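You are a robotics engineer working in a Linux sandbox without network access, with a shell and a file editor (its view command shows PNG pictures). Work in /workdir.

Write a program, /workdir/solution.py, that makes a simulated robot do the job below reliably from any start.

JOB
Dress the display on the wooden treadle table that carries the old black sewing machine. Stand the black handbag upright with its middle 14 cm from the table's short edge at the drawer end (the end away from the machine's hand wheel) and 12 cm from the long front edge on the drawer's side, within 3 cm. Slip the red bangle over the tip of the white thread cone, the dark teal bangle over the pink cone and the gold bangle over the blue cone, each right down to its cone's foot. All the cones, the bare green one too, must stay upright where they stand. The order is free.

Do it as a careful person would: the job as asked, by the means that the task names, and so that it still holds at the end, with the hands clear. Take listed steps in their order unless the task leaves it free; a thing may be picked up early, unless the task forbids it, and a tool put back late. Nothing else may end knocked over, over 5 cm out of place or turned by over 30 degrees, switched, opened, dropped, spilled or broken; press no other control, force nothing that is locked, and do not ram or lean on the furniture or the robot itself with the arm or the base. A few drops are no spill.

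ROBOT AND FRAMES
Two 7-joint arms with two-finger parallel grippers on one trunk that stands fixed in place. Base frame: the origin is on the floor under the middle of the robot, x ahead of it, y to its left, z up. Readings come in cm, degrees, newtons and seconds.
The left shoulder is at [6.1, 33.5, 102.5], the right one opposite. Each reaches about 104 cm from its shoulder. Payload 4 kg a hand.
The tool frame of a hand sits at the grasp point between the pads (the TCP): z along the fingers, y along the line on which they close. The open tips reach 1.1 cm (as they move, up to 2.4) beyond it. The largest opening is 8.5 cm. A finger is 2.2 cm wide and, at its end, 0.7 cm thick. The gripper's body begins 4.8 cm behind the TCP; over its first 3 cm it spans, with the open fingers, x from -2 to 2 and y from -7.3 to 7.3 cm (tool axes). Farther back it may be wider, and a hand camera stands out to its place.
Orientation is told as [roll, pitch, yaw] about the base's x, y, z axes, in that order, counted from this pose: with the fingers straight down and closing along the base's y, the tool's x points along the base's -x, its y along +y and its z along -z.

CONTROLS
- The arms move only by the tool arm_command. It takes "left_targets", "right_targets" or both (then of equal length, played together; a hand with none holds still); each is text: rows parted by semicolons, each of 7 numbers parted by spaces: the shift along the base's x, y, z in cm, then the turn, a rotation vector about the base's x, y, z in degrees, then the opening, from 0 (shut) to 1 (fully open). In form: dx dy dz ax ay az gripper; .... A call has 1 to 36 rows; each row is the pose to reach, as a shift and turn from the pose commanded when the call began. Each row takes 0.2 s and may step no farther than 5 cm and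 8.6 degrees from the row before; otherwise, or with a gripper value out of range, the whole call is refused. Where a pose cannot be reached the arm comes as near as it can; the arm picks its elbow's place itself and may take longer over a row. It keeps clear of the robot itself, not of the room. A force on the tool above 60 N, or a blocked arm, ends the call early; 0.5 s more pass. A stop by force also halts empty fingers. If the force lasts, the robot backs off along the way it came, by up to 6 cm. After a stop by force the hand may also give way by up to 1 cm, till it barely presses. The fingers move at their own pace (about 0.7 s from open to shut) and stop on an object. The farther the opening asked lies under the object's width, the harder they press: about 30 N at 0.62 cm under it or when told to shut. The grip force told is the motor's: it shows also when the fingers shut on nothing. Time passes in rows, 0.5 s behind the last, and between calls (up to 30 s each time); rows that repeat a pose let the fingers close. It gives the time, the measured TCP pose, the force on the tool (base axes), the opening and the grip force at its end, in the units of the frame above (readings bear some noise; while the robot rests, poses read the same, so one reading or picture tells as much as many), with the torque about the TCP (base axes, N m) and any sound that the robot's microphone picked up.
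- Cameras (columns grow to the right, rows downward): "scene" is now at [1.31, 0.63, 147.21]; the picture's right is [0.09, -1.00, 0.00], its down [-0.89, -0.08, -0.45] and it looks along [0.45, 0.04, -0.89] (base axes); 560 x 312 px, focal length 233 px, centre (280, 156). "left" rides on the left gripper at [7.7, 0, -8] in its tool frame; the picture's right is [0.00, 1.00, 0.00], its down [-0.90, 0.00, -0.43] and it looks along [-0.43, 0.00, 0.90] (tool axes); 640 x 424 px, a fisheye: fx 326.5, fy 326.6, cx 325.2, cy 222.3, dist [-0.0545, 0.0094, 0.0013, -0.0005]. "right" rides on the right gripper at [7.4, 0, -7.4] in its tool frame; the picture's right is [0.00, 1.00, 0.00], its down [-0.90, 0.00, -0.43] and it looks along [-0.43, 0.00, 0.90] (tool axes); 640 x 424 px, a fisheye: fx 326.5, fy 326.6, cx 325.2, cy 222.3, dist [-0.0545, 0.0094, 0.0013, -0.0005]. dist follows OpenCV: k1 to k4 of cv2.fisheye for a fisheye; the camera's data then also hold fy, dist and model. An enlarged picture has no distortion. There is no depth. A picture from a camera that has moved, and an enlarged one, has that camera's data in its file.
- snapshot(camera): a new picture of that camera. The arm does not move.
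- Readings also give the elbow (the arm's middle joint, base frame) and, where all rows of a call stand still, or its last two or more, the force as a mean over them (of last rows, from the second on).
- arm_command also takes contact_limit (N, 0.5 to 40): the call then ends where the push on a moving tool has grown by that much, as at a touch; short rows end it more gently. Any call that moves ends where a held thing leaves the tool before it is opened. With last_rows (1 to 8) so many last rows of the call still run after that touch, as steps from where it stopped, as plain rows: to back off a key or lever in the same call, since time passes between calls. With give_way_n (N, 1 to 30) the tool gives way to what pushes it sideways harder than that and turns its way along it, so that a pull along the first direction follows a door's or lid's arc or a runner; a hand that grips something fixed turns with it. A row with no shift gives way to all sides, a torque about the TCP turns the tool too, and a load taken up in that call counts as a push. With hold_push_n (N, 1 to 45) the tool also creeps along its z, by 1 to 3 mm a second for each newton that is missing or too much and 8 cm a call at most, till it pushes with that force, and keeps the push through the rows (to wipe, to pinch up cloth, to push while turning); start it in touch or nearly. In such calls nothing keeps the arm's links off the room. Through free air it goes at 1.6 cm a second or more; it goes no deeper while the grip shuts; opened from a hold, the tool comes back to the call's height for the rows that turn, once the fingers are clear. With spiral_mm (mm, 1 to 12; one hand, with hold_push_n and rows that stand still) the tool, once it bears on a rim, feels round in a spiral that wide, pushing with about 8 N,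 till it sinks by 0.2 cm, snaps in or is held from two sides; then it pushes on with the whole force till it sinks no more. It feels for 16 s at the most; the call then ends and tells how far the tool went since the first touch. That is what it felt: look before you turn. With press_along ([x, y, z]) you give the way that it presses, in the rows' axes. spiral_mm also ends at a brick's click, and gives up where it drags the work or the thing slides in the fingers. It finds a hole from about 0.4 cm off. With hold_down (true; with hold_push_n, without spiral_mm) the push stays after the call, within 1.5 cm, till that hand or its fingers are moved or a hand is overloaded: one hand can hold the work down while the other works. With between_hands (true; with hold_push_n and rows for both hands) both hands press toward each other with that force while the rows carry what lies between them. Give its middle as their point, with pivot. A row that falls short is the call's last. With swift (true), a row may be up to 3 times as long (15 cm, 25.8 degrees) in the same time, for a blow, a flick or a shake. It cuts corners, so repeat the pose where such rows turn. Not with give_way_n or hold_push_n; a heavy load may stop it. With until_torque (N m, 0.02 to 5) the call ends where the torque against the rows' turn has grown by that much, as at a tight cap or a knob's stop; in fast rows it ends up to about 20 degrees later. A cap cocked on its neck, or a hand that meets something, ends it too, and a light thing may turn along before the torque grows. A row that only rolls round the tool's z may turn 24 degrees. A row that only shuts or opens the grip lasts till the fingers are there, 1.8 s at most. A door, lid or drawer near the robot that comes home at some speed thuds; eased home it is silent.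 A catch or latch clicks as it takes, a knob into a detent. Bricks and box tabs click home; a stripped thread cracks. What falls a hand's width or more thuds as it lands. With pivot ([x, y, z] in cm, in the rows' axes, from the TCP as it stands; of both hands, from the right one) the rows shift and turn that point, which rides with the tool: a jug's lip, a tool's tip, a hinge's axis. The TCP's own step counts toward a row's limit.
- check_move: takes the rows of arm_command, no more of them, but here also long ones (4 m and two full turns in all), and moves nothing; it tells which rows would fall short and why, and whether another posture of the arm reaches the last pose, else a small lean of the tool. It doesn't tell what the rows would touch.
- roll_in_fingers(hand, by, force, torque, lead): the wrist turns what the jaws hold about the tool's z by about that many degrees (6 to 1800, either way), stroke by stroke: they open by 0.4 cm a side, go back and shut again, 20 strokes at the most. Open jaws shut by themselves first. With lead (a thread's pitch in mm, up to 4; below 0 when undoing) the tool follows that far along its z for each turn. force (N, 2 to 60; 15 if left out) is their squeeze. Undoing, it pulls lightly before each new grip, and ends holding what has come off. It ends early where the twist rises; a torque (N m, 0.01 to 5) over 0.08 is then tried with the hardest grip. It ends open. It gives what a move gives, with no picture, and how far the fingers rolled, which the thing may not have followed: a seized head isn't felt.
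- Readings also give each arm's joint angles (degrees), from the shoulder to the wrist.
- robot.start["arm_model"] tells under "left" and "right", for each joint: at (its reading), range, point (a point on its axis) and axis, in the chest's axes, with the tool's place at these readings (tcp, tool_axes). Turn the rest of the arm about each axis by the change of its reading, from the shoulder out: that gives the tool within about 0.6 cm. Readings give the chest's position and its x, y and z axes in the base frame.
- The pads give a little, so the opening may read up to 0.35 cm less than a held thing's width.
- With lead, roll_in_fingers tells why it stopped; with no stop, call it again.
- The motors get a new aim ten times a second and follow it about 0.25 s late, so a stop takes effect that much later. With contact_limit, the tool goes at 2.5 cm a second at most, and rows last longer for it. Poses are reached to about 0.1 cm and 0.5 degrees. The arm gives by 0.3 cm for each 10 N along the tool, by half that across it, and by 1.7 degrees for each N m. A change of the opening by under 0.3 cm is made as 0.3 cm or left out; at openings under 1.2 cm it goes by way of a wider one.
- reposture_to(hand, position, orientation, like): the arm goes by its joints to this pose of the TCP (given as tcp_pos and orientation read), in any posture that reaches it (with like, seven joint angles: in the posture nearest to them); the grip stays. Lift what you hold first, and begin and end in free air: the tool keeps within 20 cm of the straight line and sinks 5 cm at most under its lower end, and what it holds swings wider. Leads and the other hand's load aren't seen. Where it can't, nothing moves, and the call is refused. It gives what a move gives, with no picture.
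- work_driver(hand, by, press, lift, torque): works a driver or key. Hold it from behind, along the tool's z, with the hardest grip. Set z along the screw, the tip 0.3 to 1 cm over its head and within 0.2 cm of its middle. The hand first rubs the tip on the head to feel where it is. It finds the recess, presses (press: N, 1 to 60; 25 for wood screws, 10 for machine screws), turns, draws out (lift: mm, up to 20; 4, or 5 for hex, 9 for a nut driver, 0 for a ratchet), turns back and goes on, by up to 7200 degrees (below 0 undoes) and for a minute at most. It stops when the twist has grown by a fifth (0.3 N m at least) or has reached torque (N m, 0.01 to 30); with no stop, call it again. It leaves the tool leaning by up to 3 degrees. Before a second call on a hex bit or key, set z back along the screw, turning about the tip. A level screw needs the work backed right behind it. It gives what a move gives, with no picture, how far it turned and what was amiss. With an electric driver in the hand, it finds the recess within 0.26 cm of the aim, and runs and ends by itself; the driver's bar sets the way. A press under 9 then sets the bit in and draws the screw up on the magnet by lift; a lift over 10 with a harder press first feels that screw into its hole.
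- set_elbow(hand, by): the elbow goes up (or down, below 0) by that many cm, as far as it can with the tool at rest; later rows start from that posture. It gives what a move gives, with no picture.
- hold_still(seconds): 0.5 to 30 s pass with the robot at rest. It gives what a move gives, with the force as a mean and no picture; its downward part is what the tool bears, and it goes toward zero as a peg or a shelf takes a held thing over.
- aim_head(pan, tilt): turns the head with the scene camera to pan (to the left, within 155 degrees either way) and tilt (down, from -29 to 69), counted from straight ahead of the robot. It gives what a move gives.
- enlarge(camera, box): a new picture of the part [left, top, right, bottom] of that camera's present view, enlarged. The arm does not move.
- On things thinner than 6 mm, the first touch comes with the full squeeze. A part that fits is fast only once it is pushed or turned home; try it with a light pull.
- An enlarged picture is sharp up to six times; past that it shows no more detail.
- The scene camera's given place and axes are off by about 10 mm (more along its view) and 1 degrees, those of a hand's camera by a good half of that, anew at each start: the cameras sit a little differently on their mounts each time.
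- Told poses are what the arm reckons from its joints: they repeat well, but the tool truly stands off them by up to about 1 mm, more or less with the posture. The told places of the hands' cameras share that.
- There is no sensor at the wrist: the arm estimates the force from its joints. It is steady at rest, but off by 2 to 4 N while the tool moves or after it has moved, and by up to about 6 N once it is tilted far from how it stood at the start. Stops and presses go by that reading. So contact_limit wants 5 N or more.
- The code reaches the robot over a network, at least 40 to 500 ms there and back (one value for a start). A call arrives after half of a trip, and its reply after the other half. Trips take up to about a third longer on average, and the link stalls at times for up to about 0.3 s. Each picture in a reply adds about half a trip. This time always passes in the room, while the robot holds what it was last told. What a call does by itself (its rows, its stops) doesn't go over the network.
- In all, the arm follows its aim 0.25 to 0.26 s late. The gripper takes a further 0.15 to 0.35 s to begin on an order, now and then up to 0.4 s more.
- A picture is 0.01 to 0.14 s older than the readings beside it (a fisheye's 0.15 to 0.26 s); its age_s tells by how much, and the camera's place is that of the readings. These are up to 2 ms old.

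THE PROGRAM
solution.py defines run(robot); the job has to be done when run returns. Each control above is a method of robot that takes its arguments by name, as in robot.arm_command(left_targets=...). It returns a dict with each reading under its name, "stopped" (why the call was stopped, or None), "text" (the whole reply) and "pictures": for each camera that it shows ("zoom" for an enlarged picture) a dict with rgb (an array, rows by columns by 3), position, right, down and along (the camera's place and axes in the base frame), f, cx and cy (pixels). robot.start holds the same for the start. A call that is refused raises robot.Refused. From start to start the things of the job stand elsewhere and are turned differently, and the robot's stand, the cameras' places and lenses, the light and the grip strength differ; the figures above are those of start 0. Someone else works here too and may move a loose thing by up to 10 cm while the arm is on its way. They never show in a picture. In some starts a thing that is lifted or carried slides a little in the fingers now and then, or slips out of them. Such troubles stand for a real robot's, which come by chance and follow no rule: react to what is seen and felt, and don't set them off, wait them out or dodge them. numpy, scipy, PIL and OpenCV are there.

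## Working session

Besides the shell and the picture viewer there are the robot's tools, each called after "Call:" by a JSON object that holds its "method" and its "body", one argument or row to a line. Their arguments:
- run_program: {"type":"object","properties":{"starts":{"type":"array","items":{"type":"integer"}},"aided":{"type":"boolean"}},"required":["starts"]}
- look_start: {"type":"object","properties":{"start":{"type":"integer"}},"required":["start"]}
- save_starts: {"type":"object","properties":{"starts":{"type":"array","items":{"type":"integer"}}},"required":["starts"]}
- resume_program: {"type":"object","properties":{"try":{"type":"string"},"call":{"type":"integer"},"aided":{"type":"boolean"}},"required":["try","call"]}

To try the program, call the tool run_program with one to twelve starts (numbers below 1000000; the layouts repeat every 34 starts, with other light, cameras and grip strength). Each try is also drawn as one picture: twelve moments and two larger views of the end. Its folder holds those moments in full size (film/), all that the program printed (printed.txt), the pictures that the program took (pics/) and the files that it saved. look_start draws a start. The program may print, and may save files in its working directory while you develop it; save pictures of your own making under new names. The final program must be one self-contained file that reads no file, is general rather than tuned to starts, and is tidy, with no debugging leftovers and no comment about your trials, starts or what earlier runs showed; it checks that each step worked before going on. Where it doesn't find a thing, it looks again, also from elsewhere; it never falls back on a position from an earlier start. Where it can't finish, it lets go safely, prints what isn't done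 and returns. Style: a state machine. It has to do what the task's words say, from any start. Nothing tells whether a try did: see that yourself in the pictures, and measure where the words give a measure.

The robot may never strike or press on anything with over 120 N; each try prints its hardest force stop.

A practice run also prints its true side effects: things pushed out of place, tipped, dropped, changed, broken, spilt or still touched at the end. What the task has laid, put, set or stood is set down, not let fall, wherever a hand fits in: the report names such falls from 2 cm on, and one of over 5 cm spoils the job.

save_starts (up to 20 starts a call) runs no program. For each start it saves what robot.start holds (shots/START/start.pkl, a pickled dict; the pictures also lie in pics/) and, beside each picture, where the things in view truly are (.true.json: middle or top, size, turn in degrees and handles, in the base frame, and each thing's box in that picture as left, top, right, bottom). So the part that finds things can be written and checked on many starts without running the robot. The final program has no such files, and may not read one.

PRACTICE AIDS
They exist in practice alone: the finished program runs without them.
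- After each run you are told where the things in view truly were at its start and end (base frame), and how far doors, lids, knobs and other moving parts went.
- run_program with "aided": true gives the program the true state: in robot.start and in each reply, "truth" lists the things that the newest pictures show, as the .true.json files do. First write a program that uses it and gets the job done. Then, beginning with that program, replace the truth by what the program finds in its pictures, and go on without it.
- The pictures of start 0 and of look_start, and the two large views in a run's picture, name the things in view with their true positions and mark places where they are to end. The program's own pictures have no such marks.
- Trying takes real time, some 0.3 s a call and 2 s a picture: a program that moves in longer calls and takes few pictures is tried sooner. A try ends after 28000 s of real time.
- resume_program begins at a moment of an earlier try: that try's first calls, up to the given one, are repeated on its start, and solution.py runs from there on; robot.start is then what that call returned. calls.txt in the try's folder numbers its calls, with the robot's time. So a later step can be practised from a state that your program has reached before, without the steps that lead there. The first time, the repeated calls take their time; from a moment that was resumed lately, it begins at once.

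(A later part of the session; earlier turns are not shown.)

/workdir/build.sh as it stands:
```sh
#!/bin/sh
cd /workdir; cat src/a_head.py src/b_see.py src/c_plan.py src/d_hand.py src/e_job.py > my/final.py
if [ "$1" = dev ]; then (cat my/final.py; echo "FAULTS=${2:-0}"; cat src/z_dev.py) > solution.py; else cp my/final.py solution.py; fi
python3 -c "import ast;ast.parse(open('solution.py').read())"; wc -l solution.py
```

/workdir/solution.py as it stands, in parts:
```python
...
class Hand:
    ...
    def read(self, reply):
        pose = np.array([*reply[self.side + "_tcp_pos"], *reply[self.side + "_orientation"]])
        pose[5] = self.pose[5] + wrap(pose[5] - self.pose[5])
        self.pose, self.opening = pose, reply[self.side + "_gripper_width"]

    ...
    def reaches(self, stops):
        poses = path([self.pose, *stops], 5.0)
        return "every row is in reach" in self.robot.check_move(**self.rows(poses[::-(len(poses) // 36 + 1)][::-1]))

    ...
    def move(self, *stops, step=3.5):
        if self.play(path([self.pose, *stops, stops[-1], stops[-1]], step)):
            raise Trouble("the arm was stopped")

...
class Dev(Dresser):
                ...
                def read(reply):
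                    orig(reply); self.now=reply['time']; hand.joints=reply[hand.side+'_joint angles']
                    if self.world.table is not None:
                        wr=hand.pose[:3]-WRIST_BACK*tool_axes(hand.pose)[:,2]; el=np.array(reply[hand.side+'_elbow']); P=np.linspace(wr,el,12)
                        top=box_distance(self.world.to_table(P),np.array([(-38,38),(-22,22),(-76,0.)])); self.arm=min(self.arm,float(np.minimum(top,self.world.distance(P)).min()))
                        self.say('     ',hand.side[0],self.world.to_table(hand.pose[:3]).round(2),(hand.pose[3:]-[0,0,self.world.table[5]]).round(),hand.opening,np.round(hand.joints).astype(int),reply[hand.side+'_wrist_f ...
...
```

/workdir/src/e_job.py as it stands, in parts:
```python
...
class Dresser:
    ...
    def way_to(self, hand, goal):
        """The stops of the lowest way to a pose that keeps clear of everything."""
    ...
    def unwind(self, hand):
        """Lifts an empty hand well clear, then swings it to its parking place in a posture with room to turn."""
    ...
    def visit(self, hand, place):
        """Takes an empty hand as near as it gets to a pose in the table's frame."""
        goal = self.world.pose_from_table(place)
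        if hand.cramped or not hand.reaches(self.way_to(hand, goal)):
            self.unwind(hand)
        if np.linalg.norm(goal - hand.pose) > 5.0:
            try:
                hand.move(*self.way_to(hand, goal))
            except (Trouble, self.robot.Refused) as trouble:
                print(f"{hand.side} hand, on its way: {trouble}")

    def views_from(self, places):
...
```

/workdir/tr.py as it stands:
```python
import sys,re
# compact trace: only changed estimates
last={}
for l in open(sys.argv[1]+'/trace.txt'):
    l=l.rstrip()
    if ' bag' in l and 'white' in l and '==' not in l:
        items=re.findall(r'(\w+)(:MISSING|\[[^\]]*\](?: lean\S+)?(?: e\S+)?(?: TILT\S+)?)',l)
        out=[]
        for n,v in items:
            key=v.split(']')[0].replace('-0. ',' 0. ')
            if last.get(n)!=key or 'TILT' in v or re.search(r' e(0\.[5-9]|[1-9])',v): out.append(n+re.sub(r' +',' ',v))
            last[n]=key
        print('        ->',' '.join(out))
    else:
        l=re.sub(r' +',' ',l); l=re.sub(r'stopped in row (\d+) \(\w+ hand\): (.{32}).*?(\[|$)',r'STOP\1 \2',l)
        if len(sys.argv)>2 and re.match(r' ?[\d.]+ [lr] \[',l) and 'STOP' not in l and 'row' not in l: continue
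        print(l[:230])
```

```bash
cd /workdir; python3 tr.py runs/020_start145 x | tail -75 | cut -c1-200; grep -m6 ' r \[' runs/020_start145/trace.txt | tr -s ' ' | cut -c1-120;  grep -m7 ' r \[' runs/020_start118/trace.txt | tr -s ' ' | cut -c1-120
```

```text
 122.4 == lift_ring red
 127.6 picture 17
        -> red[ 12. -15.4 13.2] e0.15/-0.4
 127.6 == carry_ring red
 130.6 picture 18
        -> red[12.7 -3.6 13.6] e0.15/-0.4
 130.6 == thread_ring red
 140.1 r [12.54 -4.24 4.38] [ 0. 48. -100.] 6.94 [ -7 67 -60 120 -45 -70 59] [0.4, 0.3, 1.4] STOP9 the force on the tool changed by
 140.1 picture 19
        -> red[12.6 -3.8 1.9] e0.15/-0.4
 140.1 == let_go red
 142.5 == withdraw red
 144.9 picture 20
        -> red[12.6 -4. 2.2] e0.25/-0.1
 144.9 == choose red
 144.9 == reach_ring gold
 148.2 picture 21
        -> gold[ 30.1 -16.9 -0. ] e0.17/-0.0
 150.7 picture 22
        -> gold[ 30.2 -17.1 -0. ] e0.33/-0.0
 153.2 == lift_ring gold
 158.3 picture 23
        -> gold[ 30.3 -17.2 12.4] e0.16/-0.3
 158.3 == carry_ring gold
 158.3 == lay_ring_aside gold
 163.7 == lower_load gold
 167.8 r [ 29.09 -16.42 2.93] [ 0. 48. -80.] 6.83 [-59 77 -67 133 -29 -39 100] [-0.8, 1.4, -1.4] STOP17 the force on the tool changed by
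 167.8 == let_go gold
 169.8 == withdraw gold
 172.4 picture 24
        -> gold[ 29. -16. 0.] e0.16/0.0
 172.4 == choose gold
 172.4 == reach_ring gold
 174.4 picture 25
        -> gold[ 29.1 -16. 0. ] e0.20/0.0
 176.9 picture 26
        -> gold[ 29.2 -16.2 -0. ] e0.40/-0.0
 179.3 == lift_ring gold
 184.7 picture 27
        -> gold[ 29.1 -15.9 12.6] e0.05/-0.6
 184.7 == carry_ring gold
 184.7 == lay_ring_aside gold
 190.0 == lower_load gold
 194.3 r [ 29.08 -16.46 2.46] [ 0. 48. -80.] 6.83 [-59 78 -66 133 -28 -40 100] [-0.9, 1.1, -2.1] STOP19 the force on the tool changed by
 194.3 == let_go gold
 196.5 == withdraw gold
 199.1 picture 28
        -> gold[ 29.1 -15.8 0. ] e0.07/0.0
 199.1 == choose gold
 199.1 == reach_ring gold
 201.1 picture 29
        -> gold[ 29. -15.8 -0. ] e0.13/0.0
 203.8 picture 30
        -> gold[ 29.1 -16. -0. ] e0.30/-0.0
 206.1 == lift_ring gold
 211.2 picture 31
        -> gold[ 29.1 -15.8 13.2] e0.20/-0.3
 211.2 == carry_ring gold
 214.5 picture 32
        -> gold[32.4 -5.8 13.5] e0.17/-0.3
 214.5 == thread_ring gold
 223.9 r [32.9 -6.49 4.49] [ 0. 48. -55.] 6.86 [-42 60 -40 97 -36 22 111] [1.0, -1.2, 1.1] STOP10 the force on the tool changed by
 223.9 picture 33
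        -> gold[32.5 -6. 1.9] e0.20/-0.3
 223.9 == let_go gold
 226.3 == withdraw gold
 228.7 picture 34
        -> gold[32.5 -5.9 2.2] e0.14/-0.0
 228.7 == choose gold
 228.7 == look_round gold
 231.7 picture 35
 234.2 picture 36
        -> 
 234.2 == choose None
 234.2 == finish None
 10.6 r [ 35.7 -23.03 36. ] [ 0. 0. 72.] 8.5 [ 34 24 67 75 -23 95 -152] [-1.7, 0.3, -2.1] 
 21.5 r [ 42. -18.04 36.02] [ 0. 35. -90.] 8.5 [-40 8 -18 95 -25 52 52] [-0.5, 0.7, -0.6] 
 25.7 r [ 21.99 -10.91 23. ] [-0. 25. 20.] 8.5 [-15 46 -37 60 3 90 113] [-1.6, -0.2, -2.1] 
 28.8 r [ 23.98 -14.07 20. ] [ 0. 48. -35.] 8.5 [-46 38 -43 104 -33 45 107] [-0.1, 0.9, -1.8] 
 32.0 r [ 26.03 -21.02 21.04] [ 0. 35. -90.] 8.5 [-30 5 -30 130 -36 14 52] [1.6, 0.1, -1.4] 
 36.7 r [23.99 -8.98 23.9 ] [ -0. 25. -170.] 8.5 [ 42 33 29 78 10 68 -83] [-3.3, 0.2, -1.7] 
 13.5 r [ 21.99 -10.96 23. ] [-0. 25. 20.] 8.53 [164 -60 114 49 28 98 97] [-1.2, -0.4, 0.5] 
 17.1 r [ 24.03 -14.09 19.99] [ 0. 48. -35.] 8.53 [128 -53 109 101 6 37 69] [-0.6, -0.2, 1.2] 
 20.8 r [ 25.92 -20.94 21.04] [ 0. 35. -90.] 8.53 [155 -10 146 125 -6 12 17] [-0.6, 0.1, -0.3] 
 23.6 r [ 25.98 -20.98 36. ] [ 0. 35. -90.] 8.53 [139 4 138 106 -17 44 25] [-0.2, 0.2, 0.6] 
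 31.8 r [ 42.01 -18.04 35.99] [ 0. 35. -90.] 8.53 [-18 11 -3 91 -23 50 44] [-0.5, -1.1, 0.5] 
 35.6 r [23.94 -8.96 23.94] [ 0. 25. -170.] 8.53 [ 45 42 37 64 1 75 -80] [0.9, 1.1, 0.7] 
 53.0 r [ 42.03 -17.97 36.03] [ -0. 35. -90.] 8.53 [-24 15 -13 86 -20 51 42] [-0.3, 0.2, 0.8] 
```

Call:
{"method": "run_program", "body": {
  "starts": [200,201,202,203,204,205,206,207,208,209,210,211],
  "aided": true
}}

```text
start 200: the program ran to its end; ended at 225 s after 105 calls; force stops 0; side effects: none; picture: runs/021_start200/film.png
truly, at the start (base frame, cm): quilted handbag middle [44.3, 5.2, 83.7], turned -68.0 degrees; bangle middle [46.6, -14.2, 76.9], turned -90.0 degrees; thread cone middle [57.1, -8.2, 81.7], turned -90.0 degrees; bangle middle [49.8, -23.1, 76.9], turned -90.0 degrees; thread cone middle [62.5, -18.9, 81.7], turned -121.0 degrees; bangle middle [53.6, -31.4, 76.9], turned 179.0 degrees; thread cone middle [64.7, -28.9, 81.7], turned -90.0 degrees; thread cone middle [48.6, 29.0, 81.7], turned 167.0 degrees
truly, at the end (base frame, cm): quilted handbag middle [37.8, 22.5, 83.7], turned -68.0 degrees; treadle table top top [55.5, 3.5, 76.0], turned -70.0 degrees; bangle middle [57.1, -8.1, 79.0], turned -59.0 degrees; thread cone middle [57.2, -8.1, 81.7], turned -90.0 degrees; bangle middle [62.6, -18.9, 79.1], turned -48.0 degrees; thread cone middle [62.6, -18.9, 81.7], turned -121.0 degrees; bangle middle [64.7, -28.9, 79.2], turned -171.0 degrees; thread cone middle [64.7, -28.9, 81.7], turned -90.0 degrees; thread cone middle [48.6, 29.0, 81.7], turned 167.0 degrees; old sewing machine hand wheel middle [73.9, -13.4, 89.2], turned to -0.0 degrees (shut 0.0, open 360.0)
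truly, parts that move: treadle table drawer slides from 0 (shut) to 225 (open) mm: 0 at the start, 0 to 0 on the way, 0 at the end; old sewing machine hand wheel turns from 0 (shut) to 360 (open) degrees: -0 at the start, -0 to -0 on the way, -0 at the end; treadle table flywheel turns from 0 (shut) to 360 (open) degrees: -0 at the start, -0 to -0 on the way, -0 at the end
The display is dressed.
time 224.9 attempts [1, 1, 1, 1] cpu 27 forearm 20.9

start 201: the program ran to its end; ended at 218 s after 115 calls; force stops 0; side effects: none; picture: runs/021_start201/film.png
truly, at the start (base frame, cm): quilted handbag middle [51.8, 14.2, 83.7], turned -68.0 degrees; bangle middle [54.9, -4.2, 76.9], turned -90.0 degrees; thread cone middle [65.5, 1.8, 81.7], turned -90.0 degrees; bangle middle [58.2, -13.1, 76.9], turned -90.0 degrees; thread cone middle [68.3, -8.9, 81.7], turned -90.0 degrees; bangle middle [61.4, -22.1, 76.9], turned -90.0 degrees; thread cone middle [71.4, -19.5, 81.7], turned 124.0 degrees; thread cone middle [56.1, 38.2, 81.7], turned 142.0 degrees
truly, at the end (base frame, cm): quilted handbag middle [47.8, 32.7, 83.7], turned -68.0 degrees; treadle table top top [65.5, 13.5, 76.0], turned -70.0 degrees; bangle middle [65.5, 1.9, 79.2], turned -99.0 degrees; thread cone middle [65.5, 1.9, 81.7], turned -90.0 degrees; bangle middle [68.3, -8.8, 79.1], turned -41.0 degrees; thread cone middle [68.3, -8.8, 81.7], turned -90.0 degrees; bangle middle [71.4, -19.5, 79.1], turned -90.0 degrees; thread cone middle [71.4, -19.5, 81.7], turned 124.0 degrees; thread cone middle [56.1, 38.2, 81.7], turned 142.0 degrees; old sewing machine hand wheel middle [83.9, -3.4, 89.2], turned to -0.0 degrees (shut 0.0, open 360.0)
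truly, parts that move: treadle table drawer slides from 0 (shut) to 225 (open) mm: 0 at the start, 0 to 0 on the way, 0 at the end; old sewing machine hand wheel turns from 0 (shut) to 360 (open) degrees: -0 at the start, -0 to -0 on the way, -0 at the end; treadle table flywheel turns from 0 (shut) to 360 (open) degrees: -0 at the start, -0 to -0 on the way, -0 at the end
The display is dressed.
time 217.8 attempts [1, 1, 2, 1] cpu 27 forearm 22.2

start 202: the program ran to its end; ended at 194 s after 105 calls; force stops 0; side effects: none; picture: runs/021_start202/film.png
truly, at the start (base frame, cm): quilted handbag middle [40.6, 10.2, 83.7], turned -68.0 degrees; treadle table top top [55.5, 8.5, 76.0], turned -70.0 degrees; bangle middle [42.8, -9.2, 76.9], turned -90.0 degrees; thread cone middle [53.4, -3.2, 81.7], turned -90.0 degrees; bangle middle [46.1, -18.1, 76.9], turned -90.0 degrees; thread cone middle [55.8, -15.0, 81.7], turned 158.0 degrees; bangle middle [49.3, -27.0, 76.9], turned -90.0 degrees; thread cone middle [60.3, -25.5, 81.7], turned -117.0 degrees; thread cone middle [50.5, 31.0, 81.7], turned -97.0 degrees; old sewing machine hand wheel middle [73.9, -8.4, 89.2], turned to -0.0 degrees (shut 0.0, open 360.0)
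truly, at the end (base frame, cm): quilted handbag middle [37.7, 27.6, 83.7], turned -68.0 degrees; treadle table top top [55.5, 8.5, 76.0], turned -70.0 degrees; bangle middle [53.3, -3.2, 79.2], turned -70.0 degrees; thread cone middle [53.3, -3.2, 81.7], turned -90.0 degrees; bangle middle [55.7, -15.0, 79.1], turned -35.0 degrees; thread cone middle [55.7, -15.0, 81.7], turned 158.0 degrees; bangle middle [60.3, -25.5, 79.2], turned -110.0 degrees; thread cone middle [60.3, -25.5, 81.7], turned -116.0 degrees; thread cone middle [50.5, 31.0, 81.7], turned -97.0 degrees; old sewing machine hand wheel middle [73.9, -8.4, 89.2], turned to -0.0 degrees (shut 0.0, open 360.0)
truly, parts that move: old sewing machine hand wheel turns from 0 (shut) to 360 (open) degrees: -0 at the start, -0 to -0 on the way, -0 at the end; treadle table drawer slides from 0 (shut) to 225 (open) mm: 0 at the start, 0 to 0 on the way, 0 at the end; treadle table flywheel turns from 0 (shut) to 360 (open) degrees: -0 at the start, -0 to -0 on the way, -0 at the end
The display is dressed.
time 194.1 attempts [1, 1, 1, 1] cpu 29 forearm 22.3

start 203: the program ran to its end; ended at 176 s after 105 calls; force stops 0; side effects: none; picture: runs/021_start203/film.png
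truly, at the start (base frame, cm): quilted handbag middle [48.9, 14.1, 83.7], turned -68.0 degrees; bangle middle [54.4, -4.6, 76.9], turned 88.0 degrees; thread cone middle [64.0, 0.7, 81.7], turned 21.0 degrees; bangle middle [54.8, -13.1, 76.9], turned -90.0 degrees; thread cone middle [67.7, -9.0, 81.7], turned 107.0 degrees; bangle middle [58.0, -22.0, 76.9], turned -90.0 degrees; thread cone middle [69.6, -18.9, 81.7], turned -90.0 degrees; thread cone middle [49.9, 32.9, 81.7], turned 161.0 degrees; treadle table drawer middle [44.1, 35.8, 68.4], slid to 0.0 (shut 0.0, open 22.5)
truly, at the end (base frame, cm): quilted handbag middle [41.2, 31.9, 83.7], turned -78.0 degrees; treadle table top top [60.5, 13.5, 76.0], turned -70.0 degrees; bangle middle [64.1, 0.6, 79.1], turned 78.0 degrees; thread cone middle [64.1, 0.6, 81.7], turned 21.0 degrees; bangle middle [67.9, -9.2, 79.2], turned -154.0 degrees; thread cone middle [67.9, -9.2, 81.7], turned 107.0 degrees; bangle middle [70.0, -19.1, 79.2], turned -65.0 degrees; thread cone middle [70.0, -19.1, 81.7], turned -90.0 degrees; thread cone middle [49.9, 32.9, 81.7], turned 161.0 degrees; old sewing machine hand wheel middle [78.9, -3.4, 89.2], turned to -0.0 degrees (shut 0.0, open 360.0)
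truly, parts that move: treadle table drawer slides from 0 (shut) to 225 (open) mm: 0 at the start, 0 to 0 on the way, 0 at the end; old sewing machine hand wheel turns from 0 (shut) to 360 (open) degrees: -0 at the start, -0 to -0 on the way, -0 at the end; treadle table flywheel turns from 0 (shut) to 360 (open) degrees: -0 at the start, -0 to -0 on the way, -0 at the end
The display is dressed.
time 175.9 attempts [1, 1, 1, 1] cpu 26 forearm 22.3

start 204: the program ran to its end; ended at 186 s after 106 calls; force stops 0; side effects: none; picture: runs/021_start204/film.png
truly, at the start (base frame, cm): quilted handbag middle [41.8, 4.3, 83.7], turned -68.0 degrees; treadle table top top [55.5, 3.5, 76.0], turned -70.0 degrees; bangle middle [43.3, -14.0, 76.9], turned 106.0 degrees; thread cone middle [55.5, -9.9, 81.7], turned -90.0 degrees; bangle middle [48.2, -24.8, 76.9], turned -90.0 degrees; thread cone middle [58.3, -20.6, 81.7], turned -90.0 degrees; bangle middle [51.4, -33.7, 76.9], turned -90.0 degrees; thread cone middle [63.0, -30.6, 81.7], turned -90.0 degrees; thread cone middle [53.8, 32.7, 81.7], turned -114.0 degrees
truly, at the end (base frame, cm): quilted handbag middle [37.7, 22.5, 83.7], turned -68.0 degrees; treadle table top top [55.5, 3.5, 76.0], turned -70.0 degrees; bangle middle [55.4, -10.0, 79.1], turned 131.0 degrees; thread cone middle [55.4, -10.0, 81.7], turned -90.0 degrees; bangle middle [58.3, -20.6, 79.0], turned -45.0 degrees; thread cone middle [58.3, -20.6, 81.7], turned -90.0 degrees; bangle middle [63.1, -30.6, 79.2], turned -95.0 degrees; thread cone middle [63.1, -30.6, 81.7], turned -90.0 degrees; thread cone middle [53.8, 32.7, 81.7], turned -114.0 degrees; old sewing machine hand wheel middle [73.9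, -13.4, 89.2], turned to -0.0 degrees (shut 0.0, open 360.0)
truly, parts that move: treadle table drawer slides from 0 (shut) to 225 (open) mm: 0 at the start, 0 to 0 on the way, 0 at the end; old sewing machine hand wheel turns from 0 (shut) to 360 (open) degrees: -0 at the start, -0 to -0 on the way, -0 at the end; treadle table flywheel turns from 0 (shut) to 360 (open) degrees: -0 at the start, -0 to -0 on the way, -0 at the end
The display is dressed.
time 185.8 attempts [1, 1, 1, 1] cpu 27 forearm 22.1

start 205: the program ran to its end; ended at 181 s after 113 calls; force stops 0; side effects: none; picture: runs/021_start205/film.png
truly, at the start (base frame, cm): quilted handbag middle [50.5, 15.2, 83.7], turned -68.0 degrees; bangle middle [52.7, -4.2, 76.9], turned -90.0 degrees; thread cone middle [63.3, 1.8, 81.7], turned -90.0 degrees; bangle middle [56.0, -13.1, 76.9], turned -90.0 degrees; thread cone middle [65.5, -9.3, 81.7], turned -33.0 degrees; bangle middle [59.2, -22.0, 76.9], turned -90.0 degrees; thread cone middle [71.6, -19.3, 81.7], turned -106.0 degrees; thread cone middle [44.1, 39.7, 81.7], turned -174.0 degrees
truly, at the end (base frame, cm): quilted handbag middle [48.0, 32.0, 83.7], turned -158.0 degrees; treadle table top top [65.5, 13.5, 76.0], turned -70.0 degrees; bangle middle [63.2, 1.9, 79.2], turned -95.0 degrees; thread cone middle [63.2, 1.9, 81.7], turned -90.0 degrees; bangle middle [65.5, -9.3, 79.2], turned -37.0 degrees; thread cone middle [65.5, -9.2, 81.7], turned -33.0 degrees; bangle middle [71.6, -19.2, 79.1], turned -89.0 degrees; thread cone middle [71.6, -19.2, 81.7], turned -105.0 degrees; thread cone middle [44.1, 39.7, 81.7], turned -174.0 degrees; old sewing machine hand wheel middle [83.9,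 -3.4, 89.2], turned to -0.0 degrees (shut 0.0, open 360.0)
truly, parts that move: treadle table drawer slides from 0 (shut) to 225 (open) mm: 0 at the start, 0 to 0 on the way, 0 at the end; old sewing machine hand wheel turns from 0 (shut) to 360 (open) degrees: -0 at the start, -0 to -0 on the way, -0 at the end; treadle table flywheel turns from 0 (shut) to 360 (open) degrees: -0 at the start, -0 to -0 on the way, -0 at the end
The display is dressed.
time 180.8 attempts [1, 1, 2, 1] cpu 26 forearm 22.4

start 206: the program ran to its end; ended at 188 s after 107 calls; force stops 0; side effects: none; picture: runs/021_start206/film.png
truly, at the start (base frame, cm): quilted handbag middle [47.6, 3.9, 83.7], turned -68.0 degrees; treadle table top top [60.5, 3.5, 76.0], turned -70.0 degrees; bangle middle [49.9, -15.5, 76.9], turned -90.0 degrees; thread cone middle [60.5, -9.5, 81.7], turned -90.0 degrees; bangle middle [53.2, -24.4, 76.9], turned -90.0 degrees; thread cone middle [63.3, -20.2, 81.7], turned -90.0 degrees; bangle middle [56.4, -33.4, 76.9], turned -90.0 degrees; thread cone middle [66.7, -29.3, 81.7], turned 91.0 degrees; thread cone middle [49.9, 22.0, 81.7], turned 132.0 degrees; treadle table drawer middle [44.1, 25.8, 68.4], slid to 0.0 (shut 0.0, open 22.5)
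truly, at the end (base frame, cm): quilted handbag middle [41.9, 23.1, 83.7], turned -98.0 degrees; treadle table top top [60.5, 3.5, 76.0], turned -70.0 degrees; bangle middle [60.6, -9.4, 79.0], turned -75.0 degrees; thread cone middle [60.6, -9.4, 81.7], turned -90.0 degrees; bangle middle [63.4, -20.2, 79.2], turned -157.0 degrees; thread cone middle [63.4, -20.2, 81.7], turned -90.0 degrees; bangle middle [66.8, -29.3, 79.1], turned -55.0 degrees; thread cone middle [66.8, -29.3, 81.7], turned 91.0 degrees; thread cone middle [49.9, 22.0, 81.7], turned 132.0 degrees; old sewing machine hand wheel middle [78.9, -13.4, 89.2], turned to -0.0 degrees (shut 0.0, open 360.0)
truly, parts that move: treadle table drawer slides from 0 (shut) to 225 (open) mm: 0 at the start, 0 to 0 on the way, 0 at the end; old sewing machine hand wheel turns from 0 (shut) to 360 (open) degrees: -0 at the start, -0 to -0 on the way, -0 at the end; treadle table flywheel turns from 0 (shut) to 360 (open) degrees: -0 at the start, -0 to -0 on the way, -0 at the end
The display is dressed.
time 187.5 attempts [1, 1, 1, 1] cpu 26 forearm 22.3

start 207: the program ran to its end; ended at 180 s after 105 calls; force stops 0; side effects: none; picture: runs/021_start207/film.png
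truly, at the start (base frame, cm): quilted handbag middle [51.2, 15.2, 83.7], turned -68.0 degrees; treadle table top top [65.5, 13.5, 76.0], turned -70.0 degrees; bangle middle [53.5, -4.2, 76.9], turned -90.0 degrees; thread cone middle [64.1, 1.8, 81.7], turned -90.0 degrees; bangle middle [56.7, -13.1, 76.9], turned -90.0 degrees; thread cone middle [66.9, -8.9, 81.7], turned -90.0 degrees; bangle middle [60.9, -22.9, 76.9], turned 98.0 degrees; thread cone middle [71.6, -18.9, 81.7], turned -90.0 degrees; thread cone middle [61.1, 36.2, 81.7], turned 109.0 degrees
truly, at the end (base frame, cm): quilted handbag middle [47.5, 32.7, 83.7], turned -68.0 degrees; treadle table top top [65.5, 13.5, 76.0], turned -70.0 degrees; bangle middle [64.0, 1.7, 79.2], turned -100.0 degrees; thread cone middle [64.0, 1.7, 81.7], turned -90.0 degrees; bangle middle [66.9, -9.1, 79.1], turned -145.0 degrees; thread cone middle [66.9, -9.1, 81.7], turned -90.0 degrees; bangle middle [71.7, -19.0, 79.1], turned 108.0 degrees; thread cone middle [71.7, -19.0, 81.7], turned -90.0 degrees; thread cone middle [61.1, 36.2, 81.7], turned 109.0 degrees; old sewing machine hand wheel middle [83.9, -3.4, 89.2], turned to -0.0 degrees (shut 0.0, open 360.0)
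truly, parts that move: treadle table drawer slides from 0 (shut) to 225 (open) mm: 0 at the start, 0 to 0 on the way, 0 at the end; old sewing machine hand wheel turns from 0 (shut) to 360 (open) degrees: -0 at the start, -0 to -0 on the way, -0 at the end; treadle table flywheel turns from 0 (shut) to 360 (open) degrees: -0 at the start, -0 to -0 on the way, -0 at the end
The display is dressed.
time 179.8 attempts [1, 1, 1, 1] cpu 27 forearm 22.3

start 208: the program ran to its end; ended at 201 s after 106 calls; force stops 0; side effects: none; picture: runs/021_start208/film.png
truly, at the start (base frame, cm): quilted handbag middle [43.3, 16.6, 83.7], turned -68.0 degrees; treadle table top top [55.5, 13.5, 76.0], turned -70.0 degrees; bangle middle [44.8, -3.7, 76.9], turned -6.0 degrees; thread cone middle [55.5, 0.2, 81.7], turned -90.0 degrees; bangle middle [48.2, -14.7, 76.9], turned -90.0 degrees; thread cone middle [59.9, -8.6, 81.7], turned -164.0 degrees; bangle middle [51.4, -23.7, 76.9], turned -90.0 degrees; thread cone middle [63.0, -20.5, 81.7], turned -90.0 degrees; thread cone middle [47.1, 36.2, 81.7], turned -174.0 degrees; old sewing machine hand wheel middle [73.9, -3.4, 89.2], turned to -0.0 degrees (shut 0.0, open 360.0)
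truly, at the end (base frame, cm): quilted handbag middle [37.9, 32.6, 83.7], turned -68.0 degrees; treadle table top top [55.5, 13.5, 76.0], turned -70.0 degrees; bangle middle [55.6, 0.2, 79.0], turned -30.0 degrees; thread cone middle [55.6, 0.2, 81.7], turned -90.0 degrees; bangle middle [59.9, -8.5, 79.2], turned -23.0 degrees; thread cone middle [59.8, -8.5, 81.7], turned -164.0 degrees; bangle middle [63.2, -20.5, 79.2], turned -115.0 degrees; thread cone middle [63.2, -20.5, 81.7], turned -90.0 degrees; thread cone middle [47.1, 36.2, 81.7], turned -174.0 degrees; old sewing machine hand wheel middle [73.9, -3.4, 89.2], turned to -0.0 degrees (shut 0.0, open 360.0)
truly, parts that move: old sewing machine hand wheel turns from 0 (shut) to 360 (open) degrees: -0 at the start, -0 to -0 on the way, -0 at the end; treadle table drawer slides from 0 (shut) to 225 (open) mm: 0 at the start, 0 to 0 on the way, 0 at the end; treadle table flywheel turns from 0 (shut) to 360 (open) degrees: -0 at the start, -0 to -0 on the way, -0 at the end
The display is dressed.
time 200.9 attempts [1, 1, 1, 1] cpu 27 forearm 19.9

start 209: the program ran to its end; ended at 218 s after 106 calls; force stops 0; side effects: none; picture: runs/021_start209/film.png
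truly, at the start (base frame, cm): quilted handbag middle [48.3, 13.5, 83.7], turned -68.0 degrees; bangle middle [49.9, -5.6, 76.9], turned -90.0 degrees; thread cone middle [60.5, 0.4, 81.7], turned -90.0 degrees; bangle middle [53.2, -14.5, 76.9], turned -90.0 degrees; thread cone middle [63.4, -8.7, 81.7], turned -15.0 degrees; bangle middle [56.4, -23.5, 76.9], turned -90.0 degrees; thread cone middle [66.2, -19.7, 81.7], turned -122.0 degrees; thread cone middle [55.0, 44.8, 81.7], turned -85.0 degrees
truly, at the end (base frame, cm): quilted handbag middle [42.9, 32.6, 83.7], turned -68.0 degrees; treadle table top top [60.5, 13.5, 76.0], turned -70.0 degrees; bangle middle [60.5, 0.4, 79.0], turned -134.0 degrees; thread cone middle [60.5, 0.5, 81.7], turned -90.0 degrees; bangle middle [63.3, -8.6, 79.0], turned -30.0 degrees; thread cone middle [63.3, -8.6, 81.7], turned -15.0 degrees; bangle middle [66.2, -19.7, 79.1], turned -95.0 degrees; thread cone middle [66.2, -19.7, 81.7], turned -122.0 degrees; thread cone middle [55.0, 44.8, 81.7], turned -85.0 degrees; old sewing machine hand wheel middle [78.9, -3.4, 89.2], turned to -0.0 degrees (shut 0.0, open 360.0)
truly, parts that move: treadle table drawer slides from 0 (shut) to 225 (open) mm: 0 at the start, 0 to 0 on the way, 0 at the end; old sewing machine hand wheel turns from 0 (shut) to 360 (open) degrees: -0 at the start, -0 to -0 on the way, -0 at the end; treadle table flywheel turns from 0 (shut) to 360 (open) degrees: -0 at the start, -0 to -0 on the way, -0 at the end
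The display is dressed.
time 217.9 attempts [1, 1, 1, 1] cpu 28 forearm 14.8

start 210: the program ran to its end; ended at 205 s after 112 calls; force stops 0; side effects: none; picture: runs/021_start210/film.png
truly, at the start (base frame, cm): quilted handbag middle [40.9, 10.2, 83.7], turned -68.0 degrees; treadle table top top [55.5, 8.5, 76.0], turned -70.0 degrees; bangle middle [43.2, -9.2, 76.9], turned -90.0 degrees; thread cone middle [54.9, -2.0, 81.7], turned -157.0 degrees; bangle middle [46.4, -18.1, 76.9], turned -90.0 degrees; thread cone middle [58.6, -14.9, 81.7], turned 117.0 degrees; bangle middle [51.1, -28.2, 76.9], turned -170.0 degrees; thread cone middle [61.3, -23.9, 81.7], turned -90.0 degrees; thread cone middle [30.0, 31.8, 81.7], turned 75.0 degrees
truly, at the end (base frame, cm): quilted handbag middle [38.0, 27.4, 83.7], turned -108.0 degrees; treadle table top top [55.5, 8.5, 76.0], turned -70.0 degrees; bangle middle [54.9, -2.0, 79.1], turned -144.0 degrees; thread cone middle [54.9, -2.0, 81.7], turned -157.0 degrees; bangle middle [58.6, -14.9, 79.2], turned -177.0 degrees; thread cone middle [58.6, -14.9, 81.7], turned 117.0 degrees; bangle middle [61.4, -24.0, 79.1], turned -153.0 degrees; thread cone middle [61.4, -24.1, 81.7], turned -90.0 degrees; thread cone middle [30.0, 31.8, 81.7], turned 75.0 degrees; old sewing machine hand wheel middle [73.9, -8.4, 89.2], turned to -0.0 degrees (shut 0.0, open 360.0)
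truly, parts that move: treadle table drawer slides from 0 (shut) to 225 (open) mm: 0 at the start, 0 to 0 on the way, 0 at the end; old sewing machine hand wheel turns from 0 (shut) to 360 (open) degrees: -0 at the start, -0 to -0 on the way, -0 at the end; treadle table flywheel turns from 0 (shut) to 360 (open) degrees: -0 at the start, -0 to -0 on the way, -0 at the end
The display is dressed.
time 204.9 attempts [1, 1, 1, 1] cpu 27 forearm 22.4

start 211: the program ran to its end; ended at 192 s after 106 calls; force stops 0; side effects: none; picture: runs/021_start211/film.png
truly, at the start (base frame, cm): quilted handbag middle [46.5, 17.1, 83.7], turned -68.0 degrees; bangle middle [52.9, 0.1, 76.9], turned -88.0 degrees; thread cone middle [60.0, 10.6, 81.7], turned 147.0 degrees; bangle middle [53.3, -10.8, 76.9], turned -111.0 degrees; thread cone middle [64.1, -8.9, 81.7], turned -90.0 degrees; bangle middle [56.1, -23.6, 76.9], turned -172.0 degrees; thread cone middle [69.9, -17.8, 81.7], turned 70.0 degrees; thread cone middle [39.3, 41.0, 81.7], turned -113.0 degrees; old sewing machine hand wheel middle [78.9, -3.4, 89.2], turned to -0.0 degrees (shut 0.0, open 360.0)
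truly, at the end (base frame, cm): quilted handbag middle [42.7, 32.5, 83.7], turned -158.0 degrees; treadle table top top [60.5, 13.5, 76.0], turned -70.0 degrees; bangle middle [60.1, 10.7, 79.1], turned -68.0 degrees; thread cone middle [60.0, 10.7, 81.7], turned 147.0 degrees; bangle middle [64.1, -8.9, 79.2], turned -110.0 degrees; thread cone middle [64.1, -8.9, 81.7], turned -90.0 degrees; bangle middle [70.0, -17.8, 79.1], turned -157.0 degrees; thread cone middle [70.0, -17.8, 81.7], turned 70.0 degrees; thread cone middle [39.3, 41.0, 81.7], turned -113.0 degrees; old sewing machine hand wheel middle [78.9, -3.4, 89.2], turned to -0.0 degrees (shut 0.0, open 360.0)
truly, parts that move: old sewing machine hand wheel turns from 0 (shut) to 360 (open) degrees: -0 at the start, -0 to -0 on the way, -0 at the end; treadle table drawer slides from 0 (shut) to 225 (open) mm: 0 at the start, 0 to 0 on the way, 0 at the end; treadle table flywheel turns from 0 (shut) to 360 (open) degrees: -0 at the start, -0 to -0 on the way, -0 at the end
The display is dressed.
time 191.8 attempts [1, 1, 1, 1] cpu 28 forearm 22.2
```

```bash
cd /workdir && python3 - <<'E'
def sub(f,a,b):
    s=open(f).read(); assert s.count(a)==1,(f,a,s.count(a)); open(f,'w').write(s.replace(a,b))
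sub('src/e_job.py','''        if hand.cramped or not hand.reaches(self.way_to(hand, goal)):
            self.unwind(hand)
        if np.linalg.norm(goal - hand.pose) > 5.0:
            try:
                hand.move(*self.way_to(hand, goal))
            except (Trouble, self.robot.Refused) as trouble:
                print(f"{hand.side} hand, on its way: {trouble}")
''','''        try:
            if hand.cramped or not hand.reaches(self.way_to(hand, goal)):
                self.unwind(hand)
            if np.linalg.norm(goal - hand.pose) > 5.0:
                hand.move(*self.way_to(hand, goal))
        except (Trouble, self.robot.Refused) as trouble:
            print(f"{hand.side} hand, on its way: {trouble}")
''')
E
./build.sh; awk 'length>120' solution.py | wc -l; grep -nE "truth|open\(|json|pickle|Fault|FAULT|trace|TODO|debug|start [0-9]|trial run|earlier run" solution.py; python3 - <<'E'
import ast,re
s=open('/workdir/solution.py').read(); t=ast.parse(s)
names=[]
for n in ast.walk(t):
    if isinstance(n,(ast.FunctionDef,ast.ClassDef)): names.append(n.name)
for n in t.body:
    if isinstance(n,ast.Assign):
        for x in n.targets: names+=[e.id for e in ast.walk(x) if isinstance(e,ast.Name)]
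    if isinstance(n,(ast.Import,ast.ImportFrom)): names+=[(a.asname or a.name) for a in n.names]
print('unused:',[n for n in names if len(re.findall(r'\b'+n+r'\b',s))<2])
import builtins
defined=set(names)|set(dir(builtins))|{a.arg for n in ast.walk(t) if isinstance(n,ast.arguments) for a in n.args+n.kwonlyargs+[x for x in (n.vararg,n.kwarg) if x]}|{n.id for n in ast.walk(t) if isinstance(n,ast.Name) and isinstance(n.ctx,ast.Store)}|{n.name for n in ast.walk(t) if isinstance(n,ast.ExceptHandler)}
print('undefined:',{n.id for n in ast.walk(t) if isinstance(n,ast.Name)}-defined)
E
grep -n -A32 "def unwind" solution.py; grep -n -A3 "ROOMY_POSTURES =" solution.py; md5sum solution.py
```

```text
1122 solution.py
0
unused: []
undefined: set()
885:    def unwind(self, hand):
886-        """Lifts an empty hand well clear, then swings it to its parking place in a posture with room to turn."""
887-        parking = self.world.pose_from_table(PARKING[hand.side])
888-        with suppress(Trouble):
889-            hand.move(shifted(hand.pose, max(parking[2] - hand.pose[2], 0.0) * UP))
890-        if self.world.height(hand.pose) > SWING_HEIGHT:
891-            with suppress(self.robot.Refused):
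892-                hand.reposture(parking)
893-
894-    def visit(self, hand, place):
895-        """Takes an empty hand as near as it gets to a pose in the table's frame."""
896-        goal = self.world.pose_from_table(place)
897-        try:
898-            if hand.cramped or not hand.reaches(self.way_to(hand, goal)):
899-                self.unwind(hand)
900-            if np.linalg.norm(goal - hand.pose) > 5.0:
901-                hand.move(*self.way_to(hand, goal))
902-        except (Trouble, self.robot.Refused) as trouble:
903-            print(f"{hand.side} hand, on its way: {trouble}")
904-
905-    def views_from(self, places):
906-        views = []
907-        for side, place in places:
908-            self.visit(self.hands[side], place)
909-            views.append(self.view(self.hands[side]))
910-        return views
911-
912-    def go_above(self, grips, height):
913-        """Takes the right hand to a height above the best grip that it can reach, and returns that grip."""
914-        for _, grip in grips[:8]:
915-            stops = self.way_to(self.right, shifted(grip, height * UP))
916-            if self.right.reaches([*stops, grip]):
917-                self.right.move(*stops, step=3.5 if self.load is None else 1.5)
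53:ROOMY_POSTURES = {"left": [-10, 0, -5, 85, -10, 100, 125], "right": [-10, 10, -10, 115, -10, 30, 20]}
54-SWING_HEIGHT = 25.0  # above which an arm may change its posture
55-
56-# How things are held and carried.
ce3b91a183df1d0ece154f4d34e95a6d  solution.py
```

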